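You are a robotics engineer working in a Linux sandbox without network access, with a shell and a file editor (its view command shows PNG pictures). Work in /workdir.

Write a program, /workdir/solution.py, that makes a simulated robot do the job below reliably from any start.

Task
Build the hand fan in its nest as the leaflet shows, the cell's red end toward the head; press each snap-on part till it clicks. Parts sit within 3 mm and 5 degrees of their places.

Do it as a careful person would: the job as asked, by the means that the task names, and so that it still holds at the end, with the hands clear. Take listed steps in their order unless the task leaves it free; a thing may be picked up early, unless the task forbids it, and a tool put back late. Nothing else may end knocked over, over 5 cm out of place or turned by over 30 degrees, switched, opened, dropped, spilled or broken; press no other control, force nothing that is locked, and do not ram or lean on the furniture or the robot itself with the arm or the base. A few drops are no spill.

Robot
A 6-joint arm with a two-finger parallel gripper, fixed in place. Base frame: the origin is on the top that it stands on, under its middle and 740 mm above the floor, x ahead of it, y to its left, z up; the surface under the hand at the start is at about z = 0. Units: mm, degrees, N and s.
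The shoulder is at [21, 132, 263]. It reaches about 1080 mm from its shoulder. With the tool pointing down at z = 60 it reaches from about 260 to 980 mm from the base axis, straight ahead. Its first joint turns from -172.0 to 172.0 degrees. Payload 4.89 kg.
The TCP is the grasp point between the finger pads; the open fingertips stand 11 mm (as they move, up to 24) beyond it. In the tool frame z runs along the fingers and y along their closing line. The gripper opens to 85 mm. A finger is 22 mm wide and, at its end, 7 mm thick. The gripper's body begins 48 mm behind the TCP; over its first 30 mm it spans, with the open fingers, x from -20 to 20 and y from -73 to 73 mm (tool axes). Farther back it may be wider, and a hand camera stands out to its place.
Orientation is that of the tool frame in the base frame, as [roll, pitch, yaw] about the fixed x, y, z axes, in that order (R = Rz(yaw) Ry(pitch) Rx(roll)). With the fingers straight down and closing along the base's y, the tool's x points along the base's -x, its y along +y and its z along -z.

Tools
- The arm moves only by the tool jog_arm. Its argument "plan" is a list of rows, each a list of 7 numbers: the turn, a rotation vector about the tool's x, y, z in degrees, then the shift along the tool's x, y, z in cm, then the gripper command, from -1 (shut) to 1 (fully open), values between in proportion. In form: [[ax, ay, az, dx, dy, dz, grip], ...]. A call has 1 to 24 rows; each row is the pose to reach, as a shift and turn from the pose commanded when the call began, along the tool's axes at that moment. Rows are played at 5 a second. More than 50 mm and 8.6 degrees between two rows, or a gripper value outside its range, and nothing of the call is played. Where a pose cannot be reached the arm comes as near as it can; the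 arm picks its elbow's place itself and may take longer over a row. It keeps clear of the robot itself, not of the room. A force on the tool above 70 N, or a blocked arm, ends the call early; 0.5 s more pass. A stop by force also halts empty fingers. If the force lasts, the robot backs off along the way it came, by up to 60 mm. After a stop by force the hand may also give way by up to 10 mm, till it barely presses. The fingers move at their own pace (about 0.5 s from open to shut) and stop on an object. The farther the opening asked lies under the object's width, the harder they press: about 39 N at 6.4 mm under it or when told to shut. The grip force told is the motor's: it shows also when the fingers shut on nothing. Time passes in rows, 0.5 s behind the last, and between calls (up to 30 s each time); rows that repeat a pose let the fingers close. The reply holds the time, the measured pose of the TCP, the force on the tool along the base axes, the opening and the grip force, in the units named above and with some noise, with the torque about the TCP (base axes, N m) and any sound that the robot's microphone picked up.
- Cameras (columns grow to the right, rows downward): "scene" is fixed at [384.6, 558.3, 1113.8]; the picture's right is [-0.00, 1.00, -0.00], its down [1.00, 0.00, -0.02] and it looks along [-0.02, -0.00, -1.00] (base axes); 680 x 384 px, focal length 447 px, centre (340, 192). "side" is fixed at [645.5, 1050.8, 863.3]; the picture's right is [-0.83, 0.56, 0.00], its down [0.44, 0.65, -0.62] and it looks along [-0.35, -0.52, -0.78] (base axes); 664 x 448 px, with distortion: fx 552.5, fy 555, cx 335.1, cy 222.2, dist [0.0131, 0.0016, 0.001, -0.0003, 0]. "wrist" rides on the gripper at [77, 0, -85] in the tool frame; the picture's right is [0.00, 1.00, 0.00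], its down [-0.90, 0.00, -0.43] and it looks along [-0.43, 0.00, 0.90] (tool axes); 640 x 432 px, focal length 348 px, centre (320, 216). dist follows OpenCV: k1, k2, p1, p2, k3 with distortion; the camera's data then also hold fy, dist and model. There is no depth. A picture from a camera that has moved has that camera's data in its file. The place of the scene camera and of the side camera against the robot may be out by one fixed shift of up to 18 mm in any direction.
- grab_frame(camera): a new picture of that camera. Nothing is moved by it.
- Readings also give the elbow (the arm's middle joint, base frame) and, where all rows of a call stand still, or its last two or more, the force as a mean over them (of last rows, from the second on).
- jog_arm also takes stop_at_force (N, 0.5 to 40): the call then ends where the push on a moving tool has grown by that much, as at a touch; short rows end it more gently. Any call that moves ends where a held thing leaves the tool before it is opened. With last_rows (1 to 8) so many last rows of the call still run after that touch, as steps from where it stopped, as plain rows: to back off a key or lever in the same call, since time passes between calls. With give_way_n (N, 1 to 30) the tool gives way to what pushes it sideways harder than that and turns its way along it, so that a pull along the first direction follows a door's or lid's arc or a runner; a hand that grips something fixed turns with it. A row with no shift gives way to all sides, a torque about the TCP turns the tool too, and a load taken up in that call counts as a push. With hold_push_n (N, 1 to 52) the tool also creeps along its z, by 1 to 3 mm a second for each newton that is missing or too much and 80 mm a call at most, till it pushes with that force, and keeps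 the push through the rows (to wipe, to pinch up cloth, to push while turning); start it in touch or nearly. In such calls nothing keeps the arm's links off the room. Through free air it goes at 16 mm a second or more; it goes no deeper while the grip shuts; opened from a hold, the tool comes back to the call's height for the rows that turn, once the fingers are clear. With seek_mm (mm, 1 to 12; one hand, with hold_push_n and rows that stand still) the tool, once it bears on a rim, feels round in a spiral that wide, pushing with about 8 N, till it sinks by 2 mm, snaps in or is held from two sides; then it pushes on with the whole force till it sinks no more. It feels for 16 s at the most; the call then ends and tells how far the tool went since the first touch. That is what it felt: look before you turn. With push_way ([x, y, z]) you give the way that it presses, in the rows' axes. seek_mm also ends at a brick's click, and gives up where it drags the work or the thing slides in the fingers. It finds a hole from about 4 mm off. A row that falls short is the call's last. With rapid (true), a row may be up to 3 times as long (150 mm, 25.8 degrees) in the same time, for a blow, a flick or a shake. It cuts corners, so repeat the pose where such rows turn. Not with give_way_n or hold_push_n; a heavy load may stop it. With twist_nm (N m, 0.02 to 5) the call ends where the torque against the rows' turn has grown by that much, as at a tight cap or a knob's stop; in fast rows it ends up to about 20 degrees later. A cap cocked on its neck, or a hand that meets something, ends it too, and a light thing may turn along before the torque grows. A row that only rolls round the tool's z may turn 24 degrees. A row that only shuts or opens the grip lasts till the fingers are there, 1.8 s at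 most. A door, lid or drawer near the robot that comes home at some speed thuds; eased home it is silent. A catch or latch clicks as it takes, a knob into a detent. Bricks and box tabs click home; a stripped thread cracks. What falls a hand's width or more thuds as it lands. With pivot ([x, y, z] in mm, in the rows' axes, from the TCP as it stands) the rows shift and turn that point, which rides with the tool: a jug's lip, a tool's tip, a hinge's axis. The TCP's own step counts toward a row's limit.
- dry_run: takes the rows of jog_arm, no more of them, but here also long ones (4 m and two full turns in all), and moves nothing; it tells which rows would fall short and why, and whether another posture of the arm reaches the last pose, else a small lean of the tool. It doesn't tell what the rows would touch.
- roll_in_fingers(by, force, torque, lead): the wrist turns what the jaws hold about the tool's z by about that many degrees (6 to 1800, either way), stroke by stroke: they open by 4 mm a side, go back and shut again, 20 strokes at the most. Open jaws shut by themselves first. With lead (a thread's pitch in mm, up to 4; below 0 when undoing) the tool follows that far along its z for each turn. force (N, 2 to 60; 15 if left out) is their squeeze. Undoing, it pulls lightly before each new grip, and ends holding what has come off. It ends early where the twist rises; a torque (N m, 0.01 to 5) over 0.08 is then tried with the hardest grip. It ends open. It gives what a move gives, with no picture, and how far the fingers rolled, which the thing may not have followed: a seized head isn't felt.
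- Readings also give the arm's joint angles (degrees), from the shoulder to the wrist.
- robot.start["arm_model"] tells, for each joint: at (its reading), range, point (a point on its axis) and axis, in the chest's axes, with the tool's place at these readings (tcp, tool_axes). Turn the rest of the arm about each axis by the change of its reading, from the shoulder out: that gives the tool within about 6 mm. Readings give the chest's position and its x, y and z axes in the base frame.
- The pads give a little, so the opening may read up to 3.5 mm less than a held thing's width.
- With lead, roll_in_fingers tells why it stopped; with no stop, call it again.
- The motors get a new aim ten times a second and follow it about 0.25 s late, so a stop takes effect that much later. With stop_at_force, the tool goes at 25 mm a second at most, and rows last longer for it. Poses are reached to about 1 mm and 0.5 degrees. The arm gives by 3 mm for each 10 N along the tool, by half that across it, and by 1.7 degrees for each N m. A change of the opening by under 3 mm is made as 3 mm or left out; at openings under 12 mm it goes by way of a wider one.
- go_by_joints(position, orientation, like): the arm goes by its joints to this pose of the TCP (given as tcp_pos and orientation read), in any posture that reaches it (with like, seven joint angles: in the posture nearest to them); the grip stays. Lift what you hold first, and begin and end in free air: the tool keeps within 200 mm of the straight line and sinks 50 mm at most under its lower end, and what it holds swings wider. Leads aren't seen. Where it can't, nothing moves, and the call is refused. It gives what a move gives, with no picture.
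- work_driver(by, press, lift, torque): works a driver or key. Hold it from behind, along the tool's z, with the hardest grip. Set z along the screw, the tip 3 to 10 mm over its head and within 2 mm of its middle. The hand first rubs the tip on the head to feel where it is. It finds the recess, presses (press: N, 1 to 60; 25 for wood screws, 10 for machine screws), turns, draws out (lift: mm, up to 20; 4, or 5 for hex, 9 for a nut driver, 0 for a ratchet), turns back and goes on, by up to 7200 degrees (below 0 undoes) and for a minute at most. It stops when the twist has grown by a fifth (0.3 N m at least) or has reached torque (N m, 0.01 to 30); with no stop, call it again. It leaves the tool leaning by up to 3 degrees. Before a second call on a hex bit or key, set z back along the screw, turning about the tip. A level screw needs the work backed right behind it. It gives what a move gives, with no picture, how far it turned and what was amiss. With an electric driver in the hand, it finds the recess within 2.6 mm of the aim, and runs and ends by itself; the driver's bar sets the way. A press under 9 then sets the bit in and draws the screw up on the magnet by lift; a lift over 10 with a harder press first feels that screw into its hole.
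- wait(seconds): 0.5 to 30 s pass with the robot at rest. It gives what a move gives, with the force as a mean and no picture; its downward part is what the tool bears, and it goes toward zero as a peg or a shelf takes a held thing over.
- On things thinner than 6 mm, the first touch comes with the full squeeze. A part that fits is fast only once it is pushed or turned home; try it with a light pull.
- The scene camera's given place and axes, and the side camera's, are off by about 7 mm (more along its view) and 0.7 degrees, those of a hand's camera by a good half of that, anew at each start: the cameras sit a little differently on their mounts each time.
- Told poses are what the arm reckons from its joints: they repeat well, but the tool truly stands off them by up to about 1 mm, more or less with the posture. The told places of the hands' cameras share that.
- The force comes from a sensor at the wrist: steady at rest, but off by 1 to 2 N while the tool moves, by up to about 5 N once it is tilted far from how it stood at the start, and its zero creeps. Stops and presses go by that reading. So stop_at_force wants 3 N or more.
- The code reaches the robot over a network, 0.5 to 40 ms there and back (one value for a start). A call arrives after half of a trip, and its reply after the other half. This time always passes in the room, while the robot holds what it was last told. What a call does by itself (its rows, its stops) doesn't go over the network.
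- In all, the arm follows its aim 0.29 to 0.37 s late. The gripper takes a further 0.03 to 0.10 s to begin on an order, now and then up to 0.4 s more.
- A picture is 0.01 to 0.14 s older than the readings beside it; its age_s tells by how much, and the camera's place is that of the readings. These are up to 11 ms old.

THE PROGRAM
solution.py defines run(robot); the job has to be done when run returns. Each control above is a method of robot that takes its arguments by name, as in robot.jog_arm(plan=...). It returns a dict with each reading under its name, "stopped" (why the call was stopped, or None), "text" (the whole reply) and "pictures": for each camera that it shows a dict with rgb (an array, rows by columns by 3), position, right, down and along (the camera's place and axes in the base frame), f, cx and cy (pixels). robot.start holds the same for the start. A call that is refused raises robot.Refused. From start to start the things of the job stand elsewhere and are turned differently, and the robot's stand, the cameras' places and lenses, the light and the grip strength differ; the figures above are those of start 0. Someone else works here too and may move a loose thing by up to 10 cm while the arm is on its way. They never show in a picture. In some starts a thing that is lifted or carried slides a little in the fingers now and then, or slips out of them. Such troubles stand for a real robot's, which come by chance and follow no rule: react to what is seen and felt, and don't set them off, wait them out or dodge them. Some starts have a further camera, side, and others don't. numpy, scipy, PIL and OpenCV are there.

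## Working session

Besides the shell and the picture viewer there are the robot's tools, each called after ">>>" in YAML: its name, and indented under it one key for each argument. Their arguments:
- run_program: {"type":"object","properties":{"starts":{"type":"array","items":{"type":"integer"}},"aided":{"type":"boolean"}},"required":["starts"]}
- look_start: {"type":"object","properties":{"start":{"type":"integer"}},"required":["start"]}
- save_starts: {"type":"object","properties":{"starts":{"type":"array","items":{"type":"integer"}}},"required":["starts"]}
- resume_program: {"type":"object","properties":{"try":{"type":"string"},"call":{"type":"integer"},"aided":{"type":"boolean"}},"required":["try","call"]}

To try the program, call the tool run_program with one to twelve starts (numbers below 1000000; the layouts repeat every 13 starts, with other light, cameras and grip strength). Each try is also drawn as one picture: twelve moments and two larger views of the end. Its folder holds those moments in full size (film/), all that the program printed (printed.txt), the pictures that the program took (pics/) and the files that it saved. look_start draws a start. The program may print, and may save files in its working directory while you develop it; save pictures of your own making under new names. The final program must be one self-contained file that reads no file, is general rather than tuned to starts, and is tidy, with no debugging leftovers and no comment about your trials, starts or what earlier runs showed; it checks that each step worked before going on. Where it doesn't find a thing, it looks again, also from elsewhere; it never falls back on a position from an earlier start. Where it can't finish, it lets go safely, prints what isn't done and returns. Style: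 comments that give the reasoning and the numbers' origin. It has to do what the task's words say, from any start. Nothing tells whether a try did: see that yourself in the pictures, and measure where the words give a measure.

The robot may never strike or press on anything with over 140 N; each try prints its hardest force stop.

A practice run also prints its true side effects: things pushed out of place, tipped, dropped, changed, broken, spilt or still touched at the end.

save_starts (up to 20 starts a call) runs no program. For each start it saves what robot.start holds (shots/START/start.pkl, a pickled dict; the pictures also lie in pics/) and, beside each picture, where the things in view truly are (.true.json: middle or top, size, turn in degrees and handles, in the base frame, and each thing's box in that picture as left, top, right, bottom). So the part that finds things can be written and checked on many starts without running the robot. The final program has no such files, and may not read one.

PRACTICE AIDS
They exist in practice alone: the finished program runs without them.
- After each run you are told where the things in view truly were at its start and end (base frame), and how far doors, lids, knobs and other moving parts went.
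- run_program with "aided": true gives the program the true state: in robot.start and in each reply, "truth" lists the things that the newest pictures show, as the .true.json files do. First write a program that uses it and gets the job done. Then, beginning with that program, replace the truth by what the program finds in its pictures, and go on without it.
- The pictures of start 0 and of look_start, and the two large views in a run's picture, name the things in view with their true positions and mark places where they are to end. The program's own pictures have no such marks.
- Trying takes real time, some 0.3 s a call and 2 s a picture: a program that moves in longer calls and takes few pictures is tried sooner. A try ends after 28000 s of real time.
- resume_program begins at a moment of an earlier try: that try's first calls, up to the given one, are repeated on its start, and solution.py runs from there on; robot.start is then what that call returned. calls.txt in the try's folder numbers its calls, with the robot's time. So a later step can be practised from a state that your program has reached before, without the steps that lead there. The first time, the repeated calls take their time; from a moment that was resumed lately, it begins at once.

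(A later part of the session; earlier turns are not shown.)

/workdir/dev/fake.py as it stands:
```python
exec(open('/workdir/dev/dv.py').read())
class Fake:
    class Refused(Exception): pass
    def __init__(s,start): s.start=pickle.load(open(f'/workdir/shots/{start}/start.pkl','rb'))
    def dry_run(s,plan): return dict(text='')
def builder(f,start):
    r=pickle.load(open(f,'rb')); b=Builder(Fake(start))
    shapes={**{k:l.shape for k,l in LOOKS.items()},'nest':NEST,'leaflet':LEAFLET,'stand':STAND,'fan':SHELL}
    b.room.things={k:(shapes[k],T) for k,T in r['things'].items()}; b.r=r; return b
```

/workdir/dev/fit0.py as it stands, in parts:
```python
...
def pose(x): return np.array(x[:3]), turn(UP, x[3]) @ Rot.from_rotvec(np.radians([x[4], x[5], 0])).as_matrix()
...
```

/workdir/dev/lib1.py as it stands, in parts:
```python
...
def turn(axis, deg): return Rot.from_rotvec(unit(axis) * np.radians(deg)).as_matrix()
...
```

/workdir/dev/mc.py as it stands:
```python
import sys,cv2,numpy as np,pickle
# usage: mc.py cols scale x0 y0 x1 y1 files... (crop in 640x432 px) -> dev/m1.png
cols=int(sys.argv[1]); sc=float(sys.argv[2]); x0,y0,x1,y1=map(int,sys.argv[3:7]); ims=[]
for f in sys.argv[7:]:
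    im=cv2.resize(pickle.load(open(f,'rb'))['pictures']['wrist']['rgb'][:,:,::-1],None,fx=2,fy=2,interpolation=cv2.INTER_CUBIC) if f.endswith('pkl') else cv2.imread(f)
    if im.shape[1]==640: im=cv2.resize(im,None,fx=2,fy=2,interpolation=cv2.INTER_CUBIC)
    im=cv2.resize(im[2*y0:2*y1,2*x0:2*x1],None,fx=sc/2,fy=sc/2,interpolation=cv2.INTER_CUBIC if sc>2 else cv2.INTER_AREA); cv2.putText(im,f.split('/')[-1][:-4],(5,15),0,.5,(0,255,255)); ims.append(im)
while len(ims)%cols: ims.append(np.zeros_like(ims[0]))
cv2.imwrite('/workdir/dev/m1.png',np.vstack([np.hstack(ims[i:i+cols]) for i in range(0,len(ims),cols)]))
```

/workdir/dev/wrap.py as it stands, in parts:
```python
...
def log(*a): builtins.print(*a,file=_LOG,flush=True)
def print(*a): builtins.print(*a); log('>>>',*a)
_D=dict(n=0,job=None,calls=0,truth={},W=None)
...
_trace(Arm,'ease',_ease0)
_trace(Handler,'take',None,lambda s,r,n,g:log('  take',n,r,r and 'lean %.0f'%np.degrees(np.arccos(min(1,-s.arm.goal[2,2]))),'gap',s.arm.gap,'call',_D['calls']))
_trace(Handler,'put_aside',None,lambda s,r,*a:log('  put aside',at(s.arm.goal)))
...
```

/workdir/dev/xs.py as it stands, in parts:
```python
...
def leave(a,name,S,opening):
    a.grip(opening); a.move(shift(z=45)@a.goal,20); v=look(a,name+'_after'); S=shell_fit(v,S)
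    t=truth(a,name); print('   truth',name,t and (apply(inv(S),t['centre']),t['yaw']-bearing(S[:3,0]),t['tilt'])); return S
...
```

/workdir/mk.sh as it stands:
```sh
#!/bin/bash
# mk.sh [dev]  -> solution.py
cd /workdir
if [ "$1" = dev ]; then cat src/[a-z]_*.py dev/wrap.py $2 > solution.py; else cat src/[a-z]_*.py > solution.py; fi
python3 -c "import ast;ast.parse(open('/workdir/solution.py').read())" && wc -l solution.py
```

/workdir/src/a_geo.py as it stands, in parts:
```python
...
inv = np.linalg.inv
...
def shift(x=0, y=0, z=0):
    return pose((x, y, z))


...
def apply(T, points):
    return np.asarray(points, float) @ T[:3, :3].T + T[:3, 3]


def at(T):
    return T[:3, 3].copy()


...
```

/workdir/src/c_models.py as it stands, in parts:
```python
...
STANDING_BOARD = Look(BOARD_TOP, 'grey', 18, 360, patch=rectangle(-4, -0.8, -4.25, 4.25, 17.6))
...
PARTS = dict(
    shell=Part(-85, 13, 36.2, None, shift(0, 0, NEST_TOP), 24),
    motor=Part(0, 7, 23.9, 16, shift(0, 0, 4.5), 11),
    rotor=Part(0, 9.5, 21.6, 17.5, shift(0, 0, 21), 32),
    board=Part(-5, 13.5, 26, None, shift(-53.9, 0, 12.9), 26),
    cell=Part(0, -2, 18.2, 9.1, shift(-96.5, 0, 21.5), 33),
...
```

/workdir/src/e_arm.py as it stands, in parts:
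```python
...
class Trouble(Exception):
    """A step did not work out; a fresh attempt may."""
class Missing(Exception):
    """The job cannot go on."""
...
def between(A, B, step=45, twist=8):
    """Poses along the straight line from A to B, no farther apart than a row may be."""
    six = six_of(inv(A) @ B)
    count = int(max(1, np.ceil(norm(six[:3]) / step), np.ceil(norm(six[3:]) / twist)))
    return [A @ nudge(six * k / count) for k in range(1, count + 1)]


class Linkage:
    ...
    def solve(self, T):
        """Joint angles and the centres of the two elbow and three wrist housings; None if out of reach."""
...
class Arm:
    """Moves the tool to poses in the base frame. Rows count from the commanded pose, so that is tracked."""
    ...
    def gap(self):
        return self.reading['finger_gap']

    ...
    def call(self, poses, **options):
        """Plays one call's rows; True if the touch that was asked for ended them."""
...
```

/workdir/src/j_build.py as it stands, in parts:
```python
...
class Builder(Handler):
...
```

```bash
cd /workdir && cat > dev/sab.py <<'E'

# ---- saboteur (dev only): drops each part once somewhere along a carry
_S=dict(rng=None,done=set())
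_follow=Arm.follow
def _sfollow(self,poses):
    j=_D['job']
    if _S['rng'] is None: _S['rng']=np.random.default_rng(int(abs(self.robot.start['pictures']['scene']['position'][0])*1000)+SEED)
    rng=_S['rng']
    if not(j.load and j.load in VICTIMS and j.load not in _S['done'] and sys._getframe(1).f_code.co_name=='reach' and len(poses)>8 and rng.random()<PROB(j)): return _follow(self,poses)
    _S['done'].add(j.load); k=WHERE(rng,len(poses)); o=self.opening
    _follow(self,poses[:k]); rest=poses[k:k+3]
    if rng.random()<0.5 and j.load!='shell':
        P=shift(z=12)@self.goal@shift(z=20)@turn(Y,rng.uniform(-40,30))@shift(z=-20)
        try: _follow(self,between(self.goal,P)); rest=[P@inv(poses[k-1])@T if 0 else pose(at(T)-at(poses[k-1]))@P for T in rest]
        except Trouble: rest=[self.goal]*3
    self.opening=min(85,j.width+12); self.call(rest); self.opening=o; self.call([self.goal]*2)
    log('  SABOTAGE',j.load,'at',at(self.goal),'in nest frame',apply(inv(j.room['nest']),at(self.goal)))
    raise Trouble('dropped by the saboteur')
Arm.follow=_sfollow
_install=Builder.install
def _sinstall(self,n):
    adv=self.advance; cnt=[0]
    def a(name):
        cnt[0]+=1
        if cnt[0]>16: raise Missing('too many rounds')
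        return adv(name)
    self.advance=a
    try: _install(self,n)
    except Missing as e:
        print('GAVE UP',n,e)
        if n=='shell': raise
        self.leave(); self.loose.remove(n)
    del self.advance
Builder.install=_sinstall
SEED=0; VICTIMS=set(PARTS)
PROB=lambda j: 0.4 if j.load=='board' and not (j.looks['board'] is STANDING_BOARD) else 0.8
WHERE=lambda rng,n: int(rng.integers(2,n-3))
E
sed -i 's/_trace(Handler,.take.,None/_trace(Surveyor,"check_neighbours",lambda s,*a:_D.update(nb={k:T for k,(_,T) in s.room.things.items()}),lambda s,r,*a:[log("   neighbour",k,six_of(inv(T)@s.room[k])) for k,T in _D["nb"].items() if apart(T,s.room[k])[0]>2])\n&/' dev/wrap.py && sed -i "s/r and 'lean %.0f'%np.degrees(np.arccos(min(1,-s.arm.goal\[2,2\])))/r and 'lean %.0f w %.0f'%(slope(-s.arm.goal[:3,2]),s.width)/" dev/wrap.py && ./mk.sh dev dev/sab.py
```

```text
1903 solution.py
```

>>> run_program:
  starts: [20,21]
  aided: true

```text
start 20: the program ran to its end; ended at 2234 s after 1461 calls; force stops 0; side effects: none; picture: runs/038_start20/film.png
truly, at the start (base frame, mm): rear shell middle [333.0, 343.0, 20.0], turned -95.0 degrees; circuit board middle [67.0, 780.0, 3.0], turned -6.0 degrees; fan motor middle [292.0, 452.0, 12.0], turned -39.0 degrees; small rotor middle [220.0, 119.0, 8.0], turned -60.0 degrees; battery cell middle [223.0, 790.0, 15.0], turned 93.0 degrees; handle cover middle [351.0, 826.0, 10.0], turned -95.0 degrees; speed knob middle [405.0, 773.0, 5.0], turned 122.0 degrees; tail loop middle [128.0, 267.0, 12.0], turned -25.0 degrees; front guard middle [67.0, 689.0, 7.0], turned 68.0 degrees; hub cap middle [279.0, 596.0, 5.0], turned -54.0 degrees; hand fan leaflet middle [-134.0, 481.0, 133.0],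 turned 87.0 degrees
truly, at the end (base frame, mm): rear shell middle [117.0, 550.0, 33.0], turned 90.0 degrees; circuit board middle [126.0, 550.0, 35.0], turned 90.0 degrees; fan motor middle [70.0, 550.0, 29.0], turned -4.0 degrees; small rotor middle [69.0, 549.0, 41.0], turned 148.0 degrees; battery cell middle [167.0, 550.0, 33.0], turned 90.0 degrees; handle cover middle [161.0, 550.0, 45.0], turned 90.0 degrees; speed knob middle [141.0, 550.0, 54.0], turned 53.0 degrees; tail loop middle [217.0, 550.0, 36.0], turned 89.0 degrees; front guard middle [70.0, 550.0, 57.0], turned 150.0 degrees; hub cap middle [70.0, 550.0, 60.0], turned -165.0 degrees; shell rest middle [149.0, 380.0, 8.0], turned 90.0 degrees; hand fan leaflet middle [-134.0, 481.0, 133.0], turned 87.0 degrees; cell holder middle [224.0, 767.0, 7.0], turned 93.0 degrees
shell: dropped by the saboteur
motor: dropped by the saboteur
motor: the fingers did not get hold of the motor
rotor: dropped by the saboteur
rotor: stopped in row 7: the held thing left the tool; the commanded pose is now the measured one
rotor: the rotor is no longer where it was seen
board: dropped by the saboteur
board: there is no room to set the board down
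cell: dropped by the saboteur
knob: dropped by the saboteur
knob: the fingers met something over the knob
tail: dropped by the saboteur
guard: dropped by the saboteur
guard: stopped in row 8: the held thing left the tool; the commanded pose is now the measured one
cap: dropped by the saboteur
The fan is built.

start 21: the program ran to its end; ended at 2402 s after 1486 calls; force stops 0; side effects: none; picture: runs/038_start21/film.png
truly, at the start (base frame, mm): rear shell middle [171.0, -619.0, 23.0], turned 163.0 degrees; circuit board middle [425.0, -523.0, 3.0], turned 165.0 degrees; fan motor middle [291.0, -893.0, 12.0], turned -67.0 degrees; small rotor middle [451.0, -609.0, 8.0], turned -73.0 degrees; battery cell middle [343.0, -248.0, 15.0], turned 60.0 degrees; handle cover middle [487.0, -227.0, 10.0], turned -165.0 degrees; speed knob middle [225.0, -319.0, 5.0], turned -8.0 degrees; tail loop middle [235.0, -809.0, 12.0], turned 121.0 degrees; front guard middle [394.0, -83.0, 6.0], turned 171.0 degrees; hub cap middle [167.0, -314.0, 5.0], turned 129.0 degrees; cell holder middle [332.0, -267.0, 7.0], turned 60.0 degrees
truly, at the end (base frame, mm): rear shell middle [217.0, -450.0, 33.0], turned 90.0 degrees; circuit board middle [226.0, -449.0, 35.0], turned 90.0 degrees; fan motor middle [169.0, -450.0, 29.0], turned 167.0 degrees; small rotor middle [170.0, -449.0, 41.0], turned -68.0 degrees; battery cell middle [266.0, -449.0, 34.0], turned 90.0 degrees; handle cover middle [260.0, -449.0, 45.0], turned 90.0 degrees; speed knob middle [240.0, -449.0, 54.0], turned -91.0 degrees; tail loop middle [316.0, -449.0, 35.0], turned 91.0 degrees; front guard middle [169.0, -450.0, 57.0], turned -165.0 degrees; hub cap middle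 [169.0, -450.0, 60.0], turned -115.0 degrees; shell rest middle [248.0, -620.0, 8.0], turned 90.0 degrees; cell holder middle [333.0, -268.0, 7.0], turned 61.0 degrees; hand fan leaflet middle [9.0, -591.0, 133.0], turned 89.0 degrees
shell: dropped by the saboteur
motor: dropped by the saboteur
motor: the motor is no longer where it was seen
rotor: dropped by the saboteur
board: dropped by the saboteur
board: the fingers did not get hold of the board
board: the fingers did not get hold of the board
cell: dropped by the saboteur
cover: dropped by the saboteur
cover: the hand cannot get at the cover
knob: the knob is no longer where it was seen
knob: dropped by the saboteur
tail: dropped by the saboteur
guard: dropped by the saboteur
cap: dropped by the saboteur
The fan is built.
```

```bash
cd /workdir && cp -r src old/src5; cat > dev/ls.sh <<'E'
#!/bin/bash
# very short log for recoveries
grep -E "==|FALLEN|>>>|STOP|SABOT|take .* True|put aside|neighbour|press|on seat|find_all|mount|Error" /workdir/runs/$1/log.txt | sed -n "/== ${2:-shell}/,\$p" | sed -E 's/ +/ /g; s/\[ /[/g; s/^ press .* ([-0-9.]+)\([^)]*\)(F[0-9]+)?[-0-9,]* (CLICK)? ?gap.*/ press \1 \2 \3/; s/\[.([0-9]+).[^]]*\] at/\1/; s/ at \[[^]]*\] in nest frame//; s/; the commanded.*//; s/ gap / g/; s/ call [0-9]+$//; /STOP stopped in row .* the held/d; /saboteur/d' | cut -c1-${3:-130} | awk '/^==/{printf "\n%s",$0;next}{printf " |%s",$0}'; echo
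E
chmod +x dev/ls.sh; dev/ls.sh 038_start20; dev/ls.sh 038_start21
```

```text
== shell call 49 t 69.8 | take shell True lean 2 w 36 g31.5 | SABOTAGE shell [-91.77 132.24 96.58] | FALLEN shell 021 [160.9 400.9 28.6] tilt 5 sup 0.91 true [159.0, 406.0, 24.0] 5 33s | take shell True lean 5 w 36 g31.5 | press 0.6 F6  | on seat shell
== motor call 137 t 236.4 | take motor True lean 0 w 24 g23.6 | #149 STOP None HEARD thud F [-0.3, -0.8, -0.4] g35.9 tcp [77.5, 500.7, 109.3] | SABOTAGE motor [-7.67 49.25 109.93] | FALLEN motor 041 [-21.8 456.8 12.9] tilt 129 sup 0.62 true [-24.0, 455.0, 12.0] 0 3s |>>> motor: the fingers did not get hold of the motor | FALLEN motor 050 [-22.5 449. 12.3] tilt 0 sup 0.84 true [-22.0, 449.0, 12.0] 0 3s | take motor True lean 0 w 24 g23.9 | press 0.1 F21 CLICK
== rotor call 249 t 387.3 | take rotor True lean 40 w 22 g22.0 | SABOTAGE rotor [-302.71 376.55 68.24] | FALLEN rotor 065 [328.6 163.8 8. ] tilt 0 sup 0.88 true [330.0, 164.0, 8.0] 0 8s | take rotor True lean 0 w 22 g21.7 |>>> rotor: stopped in row 7: the held thing left the tool | FALLEN rotor 073 [335. 181.6 8.8] tilt 0 sup 0.93 true [336.0, 182.0, 8.0] 0 8s |>>> rotor: the rotor is no longer where it was seen | FALLEN rotor 080 [409.3 202.5 8.6] tilt 0 sup 0.90 true [411.0, 203.0, 8.0] 0 8s | take rotor True lean 0 w 22 g21.7 | press 0.2 F33 CLICK
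== board call 393 t 619.0 | take board True lean 40 w 26 g26.0 | SABOTAGE board [-109.96 -191.76 65.05] | FALLEN board 096 [189. 740. 10.2] tilt 95 sup 0.97 true [189.0, 740.0, 9.0] 95 22s | take board True lean 20 w 26 g26.0 |>>> board: there is no room to set the board down | put aside [289.97 671.67 64.5 ] | take board True lean 40 w 26 g26.0 | press 0.3 F5  | take board True lean 3 w 26 g26.0 | press 1.8 F16  | on seat board
== cell call 532 t 815.4 | take cell True lean 0 w 18 g18.1 | SABOTAGE cell [-124.32 -202.71 73.19] | FALLEN cell 121 [238.9 790.3 15.9] tilt 0 sup 0.95 true [239.0, 790.0, 15.0] 56 3s | take cell True lean 10 w 18 g18.1 | put aside [340.43 731.09 69.3 ] | take cell True lean 0 w 18 g18.1 | press 6.5 F5  | on seat cell | press -1.1 F3 CLICK
== cover call 642 t 971.0 | take cover True lean 0 w 36 g35.9 | press 0.1 F25 CLICK
== knob call 689 t 1031.3 | take knob True lean 0 w 16 g15.6 | SABOTAGE knob [-157.31 -173.33 59.17] | FALLEN knob 149 [311.2 678. 5.8] tilt 172 sup 0.76 true [312.0, 677.0, 5.0] 180 2s | take knob True lean 62 w 16 g15.2 | put aside [311.17 661.09 63.8 ] | FALLEN knob 157 [300.9 668.9 8.8] tilt 96 sup 0.79 true [301.0, 669.0, 8.0] 84 2s | take knob True lean 60 w 16 g14.8 | put aside [321.29 676.27 64.5 ] | FALLEN knob 165 [328.3 673.6 5.7] tilt 177 sup 0.79 true [329.0, 673.0, 5.0] 180 2s |>>> knob: the fingers met something over the knob | #799 STOP stopped in row 1: the arm was blocked (forearm on something outside) | FALLEN knob 172 [328.4 673.5 6. ] tilt 177 sup 0.82 true [329.0, 673.0, 5.0] 180 2s | take knob True lean 62 w 16 g15.6 | put aside [345.76 672.51 63.2 ] | FALLEN knob 180 [357.6 671.1 8.9] tilt 92 sup 0.77 true [358.0, 671.0, 8.0] 90 2s | take knob True lean 49 w 16 g15.6 | put aside [368.62 669.65 63.6 ] | FALLEN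 knob 188 [359.2 670.7 5.9] tilt 178 sup 0.81 true [359.0, 671.0, 5.0] 180 2s | take knob True lean 61 w 16 g15.2 | put aside [368.45 661.86 63.1 ] | FALLEN knob 196 [361.5 669.4 8.9] tilt 96 sup 0.77 true [362.0, 670.0, 8.0] 84 2s | take knob True lean 61 w 16 g14.8 | put aside [382.19 677.32 64.2 ] | FALLEN knob 204 [388.3 671.9 5.8] tilt 177 sup 0.82 true [388.0, 672.0, 5.0] 180 2s | take knob True lean 61 w 16 g15.2 | put aside [405.55 671.87 63.2 ] | FALLEN knob 212 [416.3 671.2 9.5] tilt 79 sup 0.75 true [417.0, 671.0, 8.0] 84 2s | take knob True lean 53 w 16 g16.0 | put aside [408.35 672.03 63. ] | FALLEN knob 220 [416.2 671.6 5.4] tilt 5 sup 0.76 true [416.0, 671.0, 5.0] 0 3s | take knob True lean 0 w 16 g15.6 | press 4.2 F18  | press -0.3 F30 CLICK
== tail call 1092 t 1675.3 | take tail True lean 20 w 34 g34.4 | SABOTAGE tail [-172.13 240.13 62.42] | FALLEN tail 235 [201.2 308.9 11.7] tilt 72 sup 0.59 true [202.0, 310.0, 15.0] 72 34s | take tail True lean 49 w 33 g34.4 | put aside [317.85 299.96 61.6 ] | FALLEN tail 243 [326.7 307. 13.7] tilt 1 sup 0.57 true [327.0, 307.0, 12.0] 0 34s | take tail True lean 0 w 34 g34.4 | press 14.5(-1.5,0.5) g34.4 | press 13.4 F16  | press 0.2 F28 CLICK
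== guard call 1230 t 1906.2 | take guard True lean 0 w 24 g23.9 | SABOTAGE guard [-0.18 -129.93 96.79] | FALLEN guard 258 [66.3 688.9 7.8] tilt 1 sup 0.80 true [67.0, 689.0, 7.0] 0 5s | take guard True lean 0 w 24 g23.9 |>>> guard: stopped in row 8: the held thing left the tool | FALLEN guard 266 [69. 677.5 7.9] tilt 0 sup 0.82 true [69.0, 678.0, 7.0] 0 5s | take guard True lean 0 w 24 g23.6 | press -0.3 F35 CLICK
== cap call 1343 t 2067.8 | take cap True lean 0 w 32 g31.5 | SABOTAGE cap [-10.89 0.12 112.11] | FALLEN cap 282 [93.2 564.1 60.3] tilt 2 sup 0.63 true [94.0, 565.0, 60.0] 0 4s | take cap True lean 2 w 32 g31.9 | put aside [88.9 669.82 61.5 ] | FALLEN cap 291 [88.8 670.5 4.8] tilt 1 sup 0.82 true [89.0, 670.0, 5.0] 0 3s | take cap True lean 0 w 32 g31.9 | press 0.6 F17 CLICK |>>> The fan is built. |mount [-0.17 0.71 2.23 0.33 -0.12 -0.02] time 2234.3 cpu 290 pictures 300 calls 1461

== shell call 39 t 58.6 | take shell True lean 7 w 36 g32.4 | SABOTAGE shell [-86.19 100.85 98.05] | FALLEN shell 018 [234.9 -592.1 29. ] tilt 5 sup 0.80 true [233.0, -587.0, 24.0] 5 33s | take shell True lean 5 w 36 g32.1 | press 0.9 F8  | on seat shell
== motor call 125 t 206.6 | take motor True lean 10 w 24 g23.5 | SABOTAGE motor [-45.48 333.21 77.21] | FALLEN motor 037 [258. -893.4 11.8] tilt 1 sup 0.89 true [258.0, -893.0, 12.0] 0 3s |>>> motor: the motor is no longer where it was seen | find_all missing [] | FALLEN motor 050 [164.8 -915.3 11.6] tilt 1 sup 0.89 true [165.0, -915.0, 12.0] 0 1s | take motor True lean 10 w 24 g23.5 | put aside [400.51 -687.15 63.6 ] | take motor True lean 0 w 24 g23.5 | press 0.2 F21 CLICK
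== rotor call 259 t 422.5 | take rotor True lean 0 w 22 g21.9 | SABOTAGE rotor [-7.44 28.6 113.78] | FALLEN rotor 066 [172.1 -512.4 30. ] tilt 63 sup 0.58 true [173.0, -515.0, 31.0] 63 10s | take rotor True lean 61 w 22 g21.6 | put aside [427.69 -594.17 72.1 ] | FALLEN rotor 075 [430.1 -599.8 8.5] tilt 0 sup 0.89 true [430.0, -599.0, 8.0] 0 8s | take rotor True lean 0 w 22 g21.9 | press -0.1 F35 CLICK
== board call 383 t 599.8 | take board True lean 40 w 26 g25.9 | press 0.7 F7  | take board True lean 3 w 26 g25.9 | SABOTAGE board [-117.54 -149.55 69.4 ] | FALLEN board 094 [284.4 -279.7 9.8] tilt 94 sup 0.97 true [285.0, -280.0, 9.0] 94 21s |>>> board: the fingers did not get hold of the board | FALLEN board 101 [283.4 -280. 9.8] tilt 94 sup 0.96 true [284.0, -280.0, 9.0] 95 22s |>>> board: the fingers did not get hold of the board | FALLEN board 108 [286.4 -284.9 10.2] tilt 95 sup 0.94 true [286.0, -285.0, 9.0] 95 21s | take board True lean 35 w 26 g25.9 | press 1.0 F6  | take board True lean 2 w 26 g25.9 | press 0.3 F16  | on seat board
== cell call 592 t 933.6 | take cell True lean 0 w 18 g17.6 | SABOTAGE cell [-90.43 -0.47 111.07] | FALLEN cell 132 [230.4 -361.7 10.6] tilt 0 sup 0.88 true [230.0, -362.0, 9.0] 25 4s | take cell True lean 0 w 18 g18.4 | press 6.2 F4  | on seat cell | press -0.2  CLICK
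== cover call 692 t 1068.5 | take cover True lean 0 w 36 g35.9 | SABOTAGE cover [-92.7 -29.85 91.63] | FALLEN cover 153 [239. -361.2 65.6] tilt 55 sup 0.32 true [251.0, -303.0, 9.0] 161 44s | FALLEN cover 160 [250.2 -305.7 2.3] tilt 164 sup 0.74 true [251.0, -303.0, 9.0] 161 39s |>>> cover: the hand cannot get at the cover | FALLEN cover 164 [250.7 -304.2 12.3] tilt 162 sup 0.73 true [251.0, -303.0, 9.0] 161 38s | take cover True lean 53 w 36 g35.9 | put aside [467.3 -339.63 72.2 ] | FALLEN cover 172 [428.1 -332.5 11.9] tilt 172 sup 0.65 true [428.0, -332.0, 8.0] 174 39s | take cover True lean 60 w 36 g36.5 | put aside [434.34 -360.62 97.1 ] | FALLEN cover 180 [412.8 -347.8 12.3] tilt 0 sup 0.98 true [413.0, -348.0, 10.0] 0 39s | take cover True lean 0 w 36 g35.9 | press -0.3 F28 CLICK
== knob call 884 t 1487.0 |>>> knob: the knob is no longer where it was seen | FALLEN knob 194 [208.2 -238.2 4.4] tilt 14 sup 0.89 true [207.0, -239.0, 5.0] 0 2s | take knob True lean 32 w 16 g15.9 | SABOTAGE knob [-202.92 -219.44 59.47] | FALLEN knob 198 [269.7 -429.2 45.4] tilt 67 sup 0.14 true [245.0, -184.0, 5.0] 180 3s | find_all missing [] | FALLEN knob 211 [246.4 -184.2 5.5] tilt 167 sup 0.85 true [245.0, -184.0, 5.0] 180 2s | take knob True lean 62 w 16 g15.7 | put aside [416.27 -178.18 64.6 ] | find_all missing [] | FALLEN knob 223 [424.8 -177.6 8.7] tilt 80 sup 0.68 true [425.0, -178.0, 8.0] 84 2s | take knob True lean 62 w 16 g15.9 | put aside [419.8 -177.93 64.67] | find_all missing [] | FALLEN knob 236 [424. -178.5 5.4] tilt 3 sup 0.85 true [424.0, -179.0, 5.0] 0 3s | take knob True lean 0 w 16 g15.9 | press -0.1 F26 CLICK
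== tail call 1113 t 1832.3 | take tail True lean 0 w 34 g34.3 | SABOTAGE tail [-151.19 163.28 67.17] | FALLEN tail 251 [188.2 -709.8 12.3] tilt 126 sup 0.60 true [188.0, -710.0, 6.0] 128 34s | take tail True lean 50 w 33 g34.3 | put aside [201.96 -736.6 59.8 ] | FALLEN tail 259 [191. -749.5 13.3] tilt 1 sup 0.63 true [191.0, -750.0, 12.0] 0 33s | take tail True lean 0 w 34 g34.3 | press 15.5(-2.3,1.1) g34.3 | press 13.8 F15  | press 0.4 F33 CLICK
== guard call 1266 t 2075.4 | take guard True lean 0 w 24 g23.5 | SABOTAGE guard [-51.51 -151.96 60.3 ] | FALLEN guard 271 [277.5 -464.2 18.5] tilt 92 sup 0.15 true [254.0, -276.0, 10.0] 5 6s | find_all missing [] | FALLEN guard 284 [254.9 -275.8 10.5] tilt 6 sup 0.73 true [254.0, -276.0, 10.0] 5 5s | take guard True lean 10 w 24 g24.0 | put aside [432.59 -179.93 67.5 ] | FALLEN guard 290 [428.6 -179.8 7.8] tilt 1 sup 0.71 true [429.0, -180.0, 6.0] 0 5s | take guard True lean 0 w 24 g23.5 | press 0.2 F28 CLICK
== cap call 1406 t 2289.6 | take cap True lean 0 w 32 g31.6 | SABOTAGE cap [-1.56 -101.59 99.58] | FALLEN cap 305 [169.3 -318.4 4.3] tilt 1 sup 0.84 true [169.0, -318.0, 5.0] 0 3s | take cap True lean 0 w 32 g31.6 | press 0.1 F19 CLICK |>>> The fan is built. |mount [-5.66 1.55 6.27 -0.03 -0.33 0.11] time 2401.9 cpu 539 pictures 314 calls 1486
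```

```bash
cd /workdir && grep -n -B6 -A2 "#799" runs/038_start20/log.txt | cut -c1-250; grep -n -B4 "did not get hold of the board" runs/038_start21/log.txt | cut -c1-200; cat > dev/t43.py <<'E'
exec(open('/workdir/dev/fake.py').read())
f=sorted(glob.glob('/workdir/runs/038_start20/16[5-9]*take*.pkl')); print(f)
b=builder(f[0],20); W=shift(z=-40)@b.r['tcp']; print(W); j,c=b.arm.linkage.solve(W); print(j); print(c); print(apply(inv(b.room['nest']),c))
print({k:at(T) for k,(s,T) in b.room.things.items()})
print(b.robot.start['arm_model'])
E
python3 dev/t43.py; R=runs/038_start20; python3 dev/mc.py 6 4 290 110 350 170 $R/15[789]*on_bench*.jpg $R/18[012]*on_bench*.jpg $R/15[789]*on_bench*.pkl $R/18[012]*on_bench*.pkl $R/21[234]*on_bench*.pkl $R/16[567]*on_bench*.pkl
```

```text
164-  take knob True lean 60 w 16 gap 14.8 call 767
165-  put aside [321.29 676.27  64.5 ]
166-  FALLEN knob ['165', '166', '167'] at [328.3 673.6   5.7] tilt 177 sup 0.79 true [329.0, 673.0, 5.0] 180 2s
167-  take knob False False gap 85.1 call 792
168-   fit sight KNOB ['168'] [328.3  672.45  10.4 ] yaw -152.1 tilt [177.57   0.06] moved [ 0.39 -0.82 -0.11  0.24  0.27  1.44] sup 0.72 
169->>> knob: the fingers met something over the knob
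170:   #799 STOP stopped in row 1: the arm was blocked (forearm on something outside); the commanded pose is now the measured one HEARD None F [-2.5, -2.2, -0.9] gap 33.6 tcp [327.4, 657.2, 36.3]
171-  FALLEN knob ['172', '173', '174'] at [328.4 673.5   6. ] tilt 177 sup 0.82 true [329.0, 673.0, 5.0] 180 2s
172-  take knob False False gap 85.1 call 820
92-   fit sight BOARD ['098'] [ 286.07 -289.92   12.41] yaw 97.4 tilt [132.18  -0.  ] moved [-0.   -0.52 -0.39 -1.88  0.    0.15] sup 0.88 tint 0.90
93-   fit sight BOARD ['098'] [ 283.15 -269.92   12.5 ] yaw -81.0 tilt [132.18  -0.  ] moved [ 0.03  0.31 -0.8   1.6   0.   -0.13] sup 0.57 tint 0.94
94-   fit sight BOARD ['099'] [ 285.87 -289.79   12.44] yaw 96.2 tilt [132.18  -0.  ] moved [ 0.04 -0.18  0.15 -1.2   0.    0.09] sup 0.70 tint 0.92
95-   fit sight BOARD ['099'] [ 283.1  -269.65   12.52] yaw -80.3 tilt [132.18  -0.  ] moved [ 0.01  0.58 -0.92  3.5   0.   -0.28] sup 0.56 tint 0.92
96:>>> board: the fingers did not get hold of the board
--
99-   fit sight BOARD ['105'] [ 284.76 -289.88   12.38] yaw 96.3 tilt [132.18  -0.  ] moved [-0.   -0.65  0.   -2.07  0.    0.16] sup 0.85 tint 0.91
100-   fit sight BOARD ['105'] [ 282.11 -269.92   12.43] yaw -81.4 tilt [132.18  -0.  ] moved [-0.01  0.43 -0.72  2.25 -0.   -0.18] sup 0.59 tint 0.93
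101-   fit sight BOARD ['106'] [ 284.97 -290.33   12.46] yaw 96.2 tilt [132.18  -0.  ] moved [ 0.04  0.17 -0.48 -0.1   0.    0.01] sup 0.65 tint 0.90
102-   fit sight BOARD ['106'] [ 282.34 -269.77   12.59] yaw -81.8 tilt [132.18  -0.  ] moved [ 0.02  0.38 -1.32  1.92  0.   -0.15] sup 0.57 tint 0.90
103:>>> board: the fingers did not get hold of the board
['/workdir/runs/038_start20/168_take_knob.pkl']
[[ -0.01   1.     0.01 328.  ]
 [  0.5   -0.01   0.87 658.2 ]
 [  0.87   0.01  -0.5   21.6 ]
 [  0.     0.     0.     1.  ]]
[ 44.48  63.64 107.64 222.41  52.35 153.1 ]
[[235.14 365.37 451.5 ]
 [331.83 266.9  451.5 ]
 [374.23 308.54  64.03]
 [280.35 404.15  64.03]
 [325.13 448.12 141.89]]
[[-164.93  185.08  451.5 ]
 [-261.19  283.96  451.5 ]
 [-303.77  242.51   64.03]
 [-210.3   146.49   64.03]
 [-255.27  102.71  141.89]]
{'stand': array([0., 0., 0.]), 'nest': array([ 69.42, 549.73,   0.  ]), 'leaflet': array([-39.57, 478.64,   0.  ]), 'rest': array([148.96, 380.  ,   0.05]), 'holder': array([223.51, 766.89,   0.18]), 'guard': array([ 65.54, 689.68,   0.36]), 'cap': array([279.15, 595.62,  -0.15]), 'tail': array([132.68, 277.8 ,  -0.06]), 'fan': array([ 69.42, 549.81,  12.2 ]), 'knob': array([328.24, 673.36,  10.34])}
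{'at': [103.73, 1.77, 0.0, 108.04, 109.79, 90.0, 103.7], 'range': [[-170.0, 170.0], [-95.0, 112.0], [0.0, 0.0], [2.0, 164.0], [-66.0, 273.0], [-170.0, 170.0], [-175.0, 175.0]], 'point': [[60.0, 0.0, 0.0], [-74.1, -32.8, 0.0], [-74.1, -32.8, 0.0], [50.1, 11.1, 424.8], [-37.4, 369.3, 292.0], [-160.8, 339.2, 292.0], [-184.5, 436.3, 191.9]], 'axis': [[0.0, 0.0, 1.0], [-0.9714, -0.2373, 0.0], [0.0, 0.0, 0.0], [-0.9714, -0.2373, 0.0], [0.9714, 0.2373, 0.0], [0.2373, -0.9714, 0.0004], [0.0001, -0.0004, -1.0]], 'slides': [False, False, False, False, False, False, False], 'tcp': [-184.5, 436.3, 49.9], 'tool_axes': [[-1.0, -0.0005, -0.0001], [-0.0005, 1.0, -0.0004], [0.0001, -0.0004, -1.0]]}
```

View /workdir/dev/m1.png

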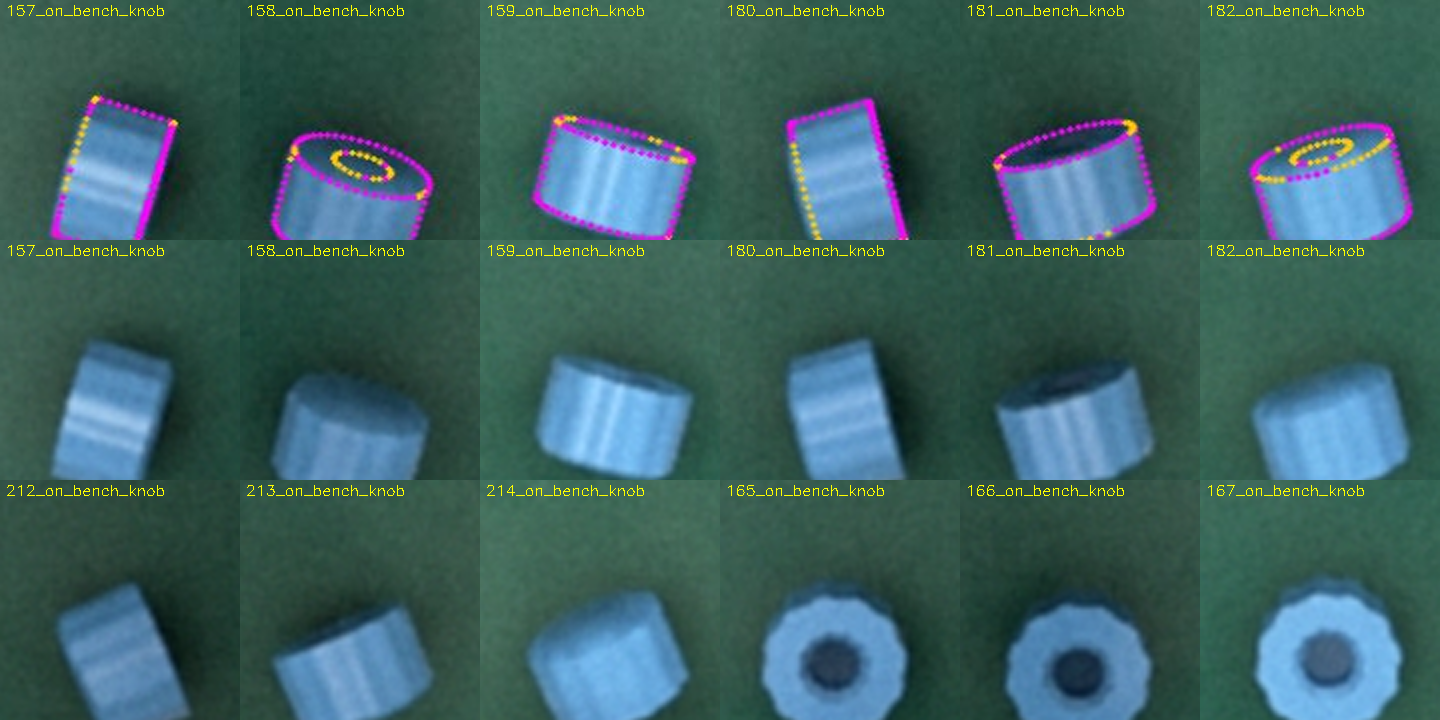

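```bash
cd /workdir && wc -l src/*.py dev/*.py && cat mk.sh
```

```text
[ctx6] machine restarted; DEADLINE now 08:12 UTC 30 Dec
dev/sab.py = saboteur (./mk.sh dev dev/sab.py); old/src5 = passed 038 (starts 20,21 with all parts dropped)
    80 src/a_geo.py
    96 src/b_shape.py
   121 src/c_models.py
   251 src/d_vision.py
   199 src/e_arm.py
   124 src/f_room.py
   146 src/g_find.py
   271 src/h_job.py
   213 src/i_hand.py
   253 src/j_build.py
     7 dev/data.py
    57 dev/dv.py
    15 dev/e1.py
    26 dev/e10.py
    26 dev/e11.py
     8 dev/e12.py
    10 dev/e13.py
     6 dev/e14.py
    23 dev/e15.py
    11 dev/e16.py
    13 dev/e17.py
     6 dev/e18.py
     9 dev/e19.py
    26 dev/e2.py
    24 dev/e3.py
    33 dev/e4.py
    16 dev/e5.py
    20 dev/e6.py
    27 dev/e7.py
    16 dev/e8.py
    11 dev/e9.py
     8 dev/ed.py
     9 dev/fake.py
   144 dev/fit0.py
    55 dev/lib0.py
   117 dev/lib1.py
     9 dev/mc.py
    10 dev/mj.py
    32 dev/models0.py
   135 dev/p1.py
   119 dev/p2.py
   588 dev/p3.py
    73 dev/p4.py
   138 dev/p5.py
    34 dev/plan.py
    15 dev/res.py
    37 dev/sab.py
    13 dev/t1.py
    24 dev/t10.py
     9 dev/t11.py
     9 dev/t12.py
    29 dev/t2.py
    30 dev/t20.py
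    29 dev/t21.py
    11 dev/t22.py
    13 dev/t23.py
    32 dev/t3.py
     6 dev/t30.py
    22 dev/t31.py
    11 dev/t32.py
     3 dev/t33.py
    29 dev/t34.py
    32 dev/t4.py
    15 dev/t40.py
    11 dev/t41.py
    12 dev/t42.py
     5 dev/t43.py
    10 dev/t5.py
    36 dev/t6.py
    17 dev/t7.py
     9 dev/t8.py
     9 dev/t9.py
    17 dev/touch.py
     7 dev/tr.py
    29 dev/view.py
   112 dev/wrap.py
    18 dev/x0.py
    31 dev/x1.py
    11 dev/x2.py
    13 dev/x3.py
    25 dev/x4.py
    22 dev/x5.py
   107 dev/xs.py
  4485 total
#!/bin/bash
# mk.sh [dev]  -> solution.py
cd /workdir
if [ "$1" = dev ]; then cat src/[a-z]_*.py dev/wrap.py $2 > solution.py; else cat src/[a-z]_*.py > solution.py; fi
python3 -c "import ast;ast.parse(open('/workdir/solution.py').read())" && wc -l solution.py
```

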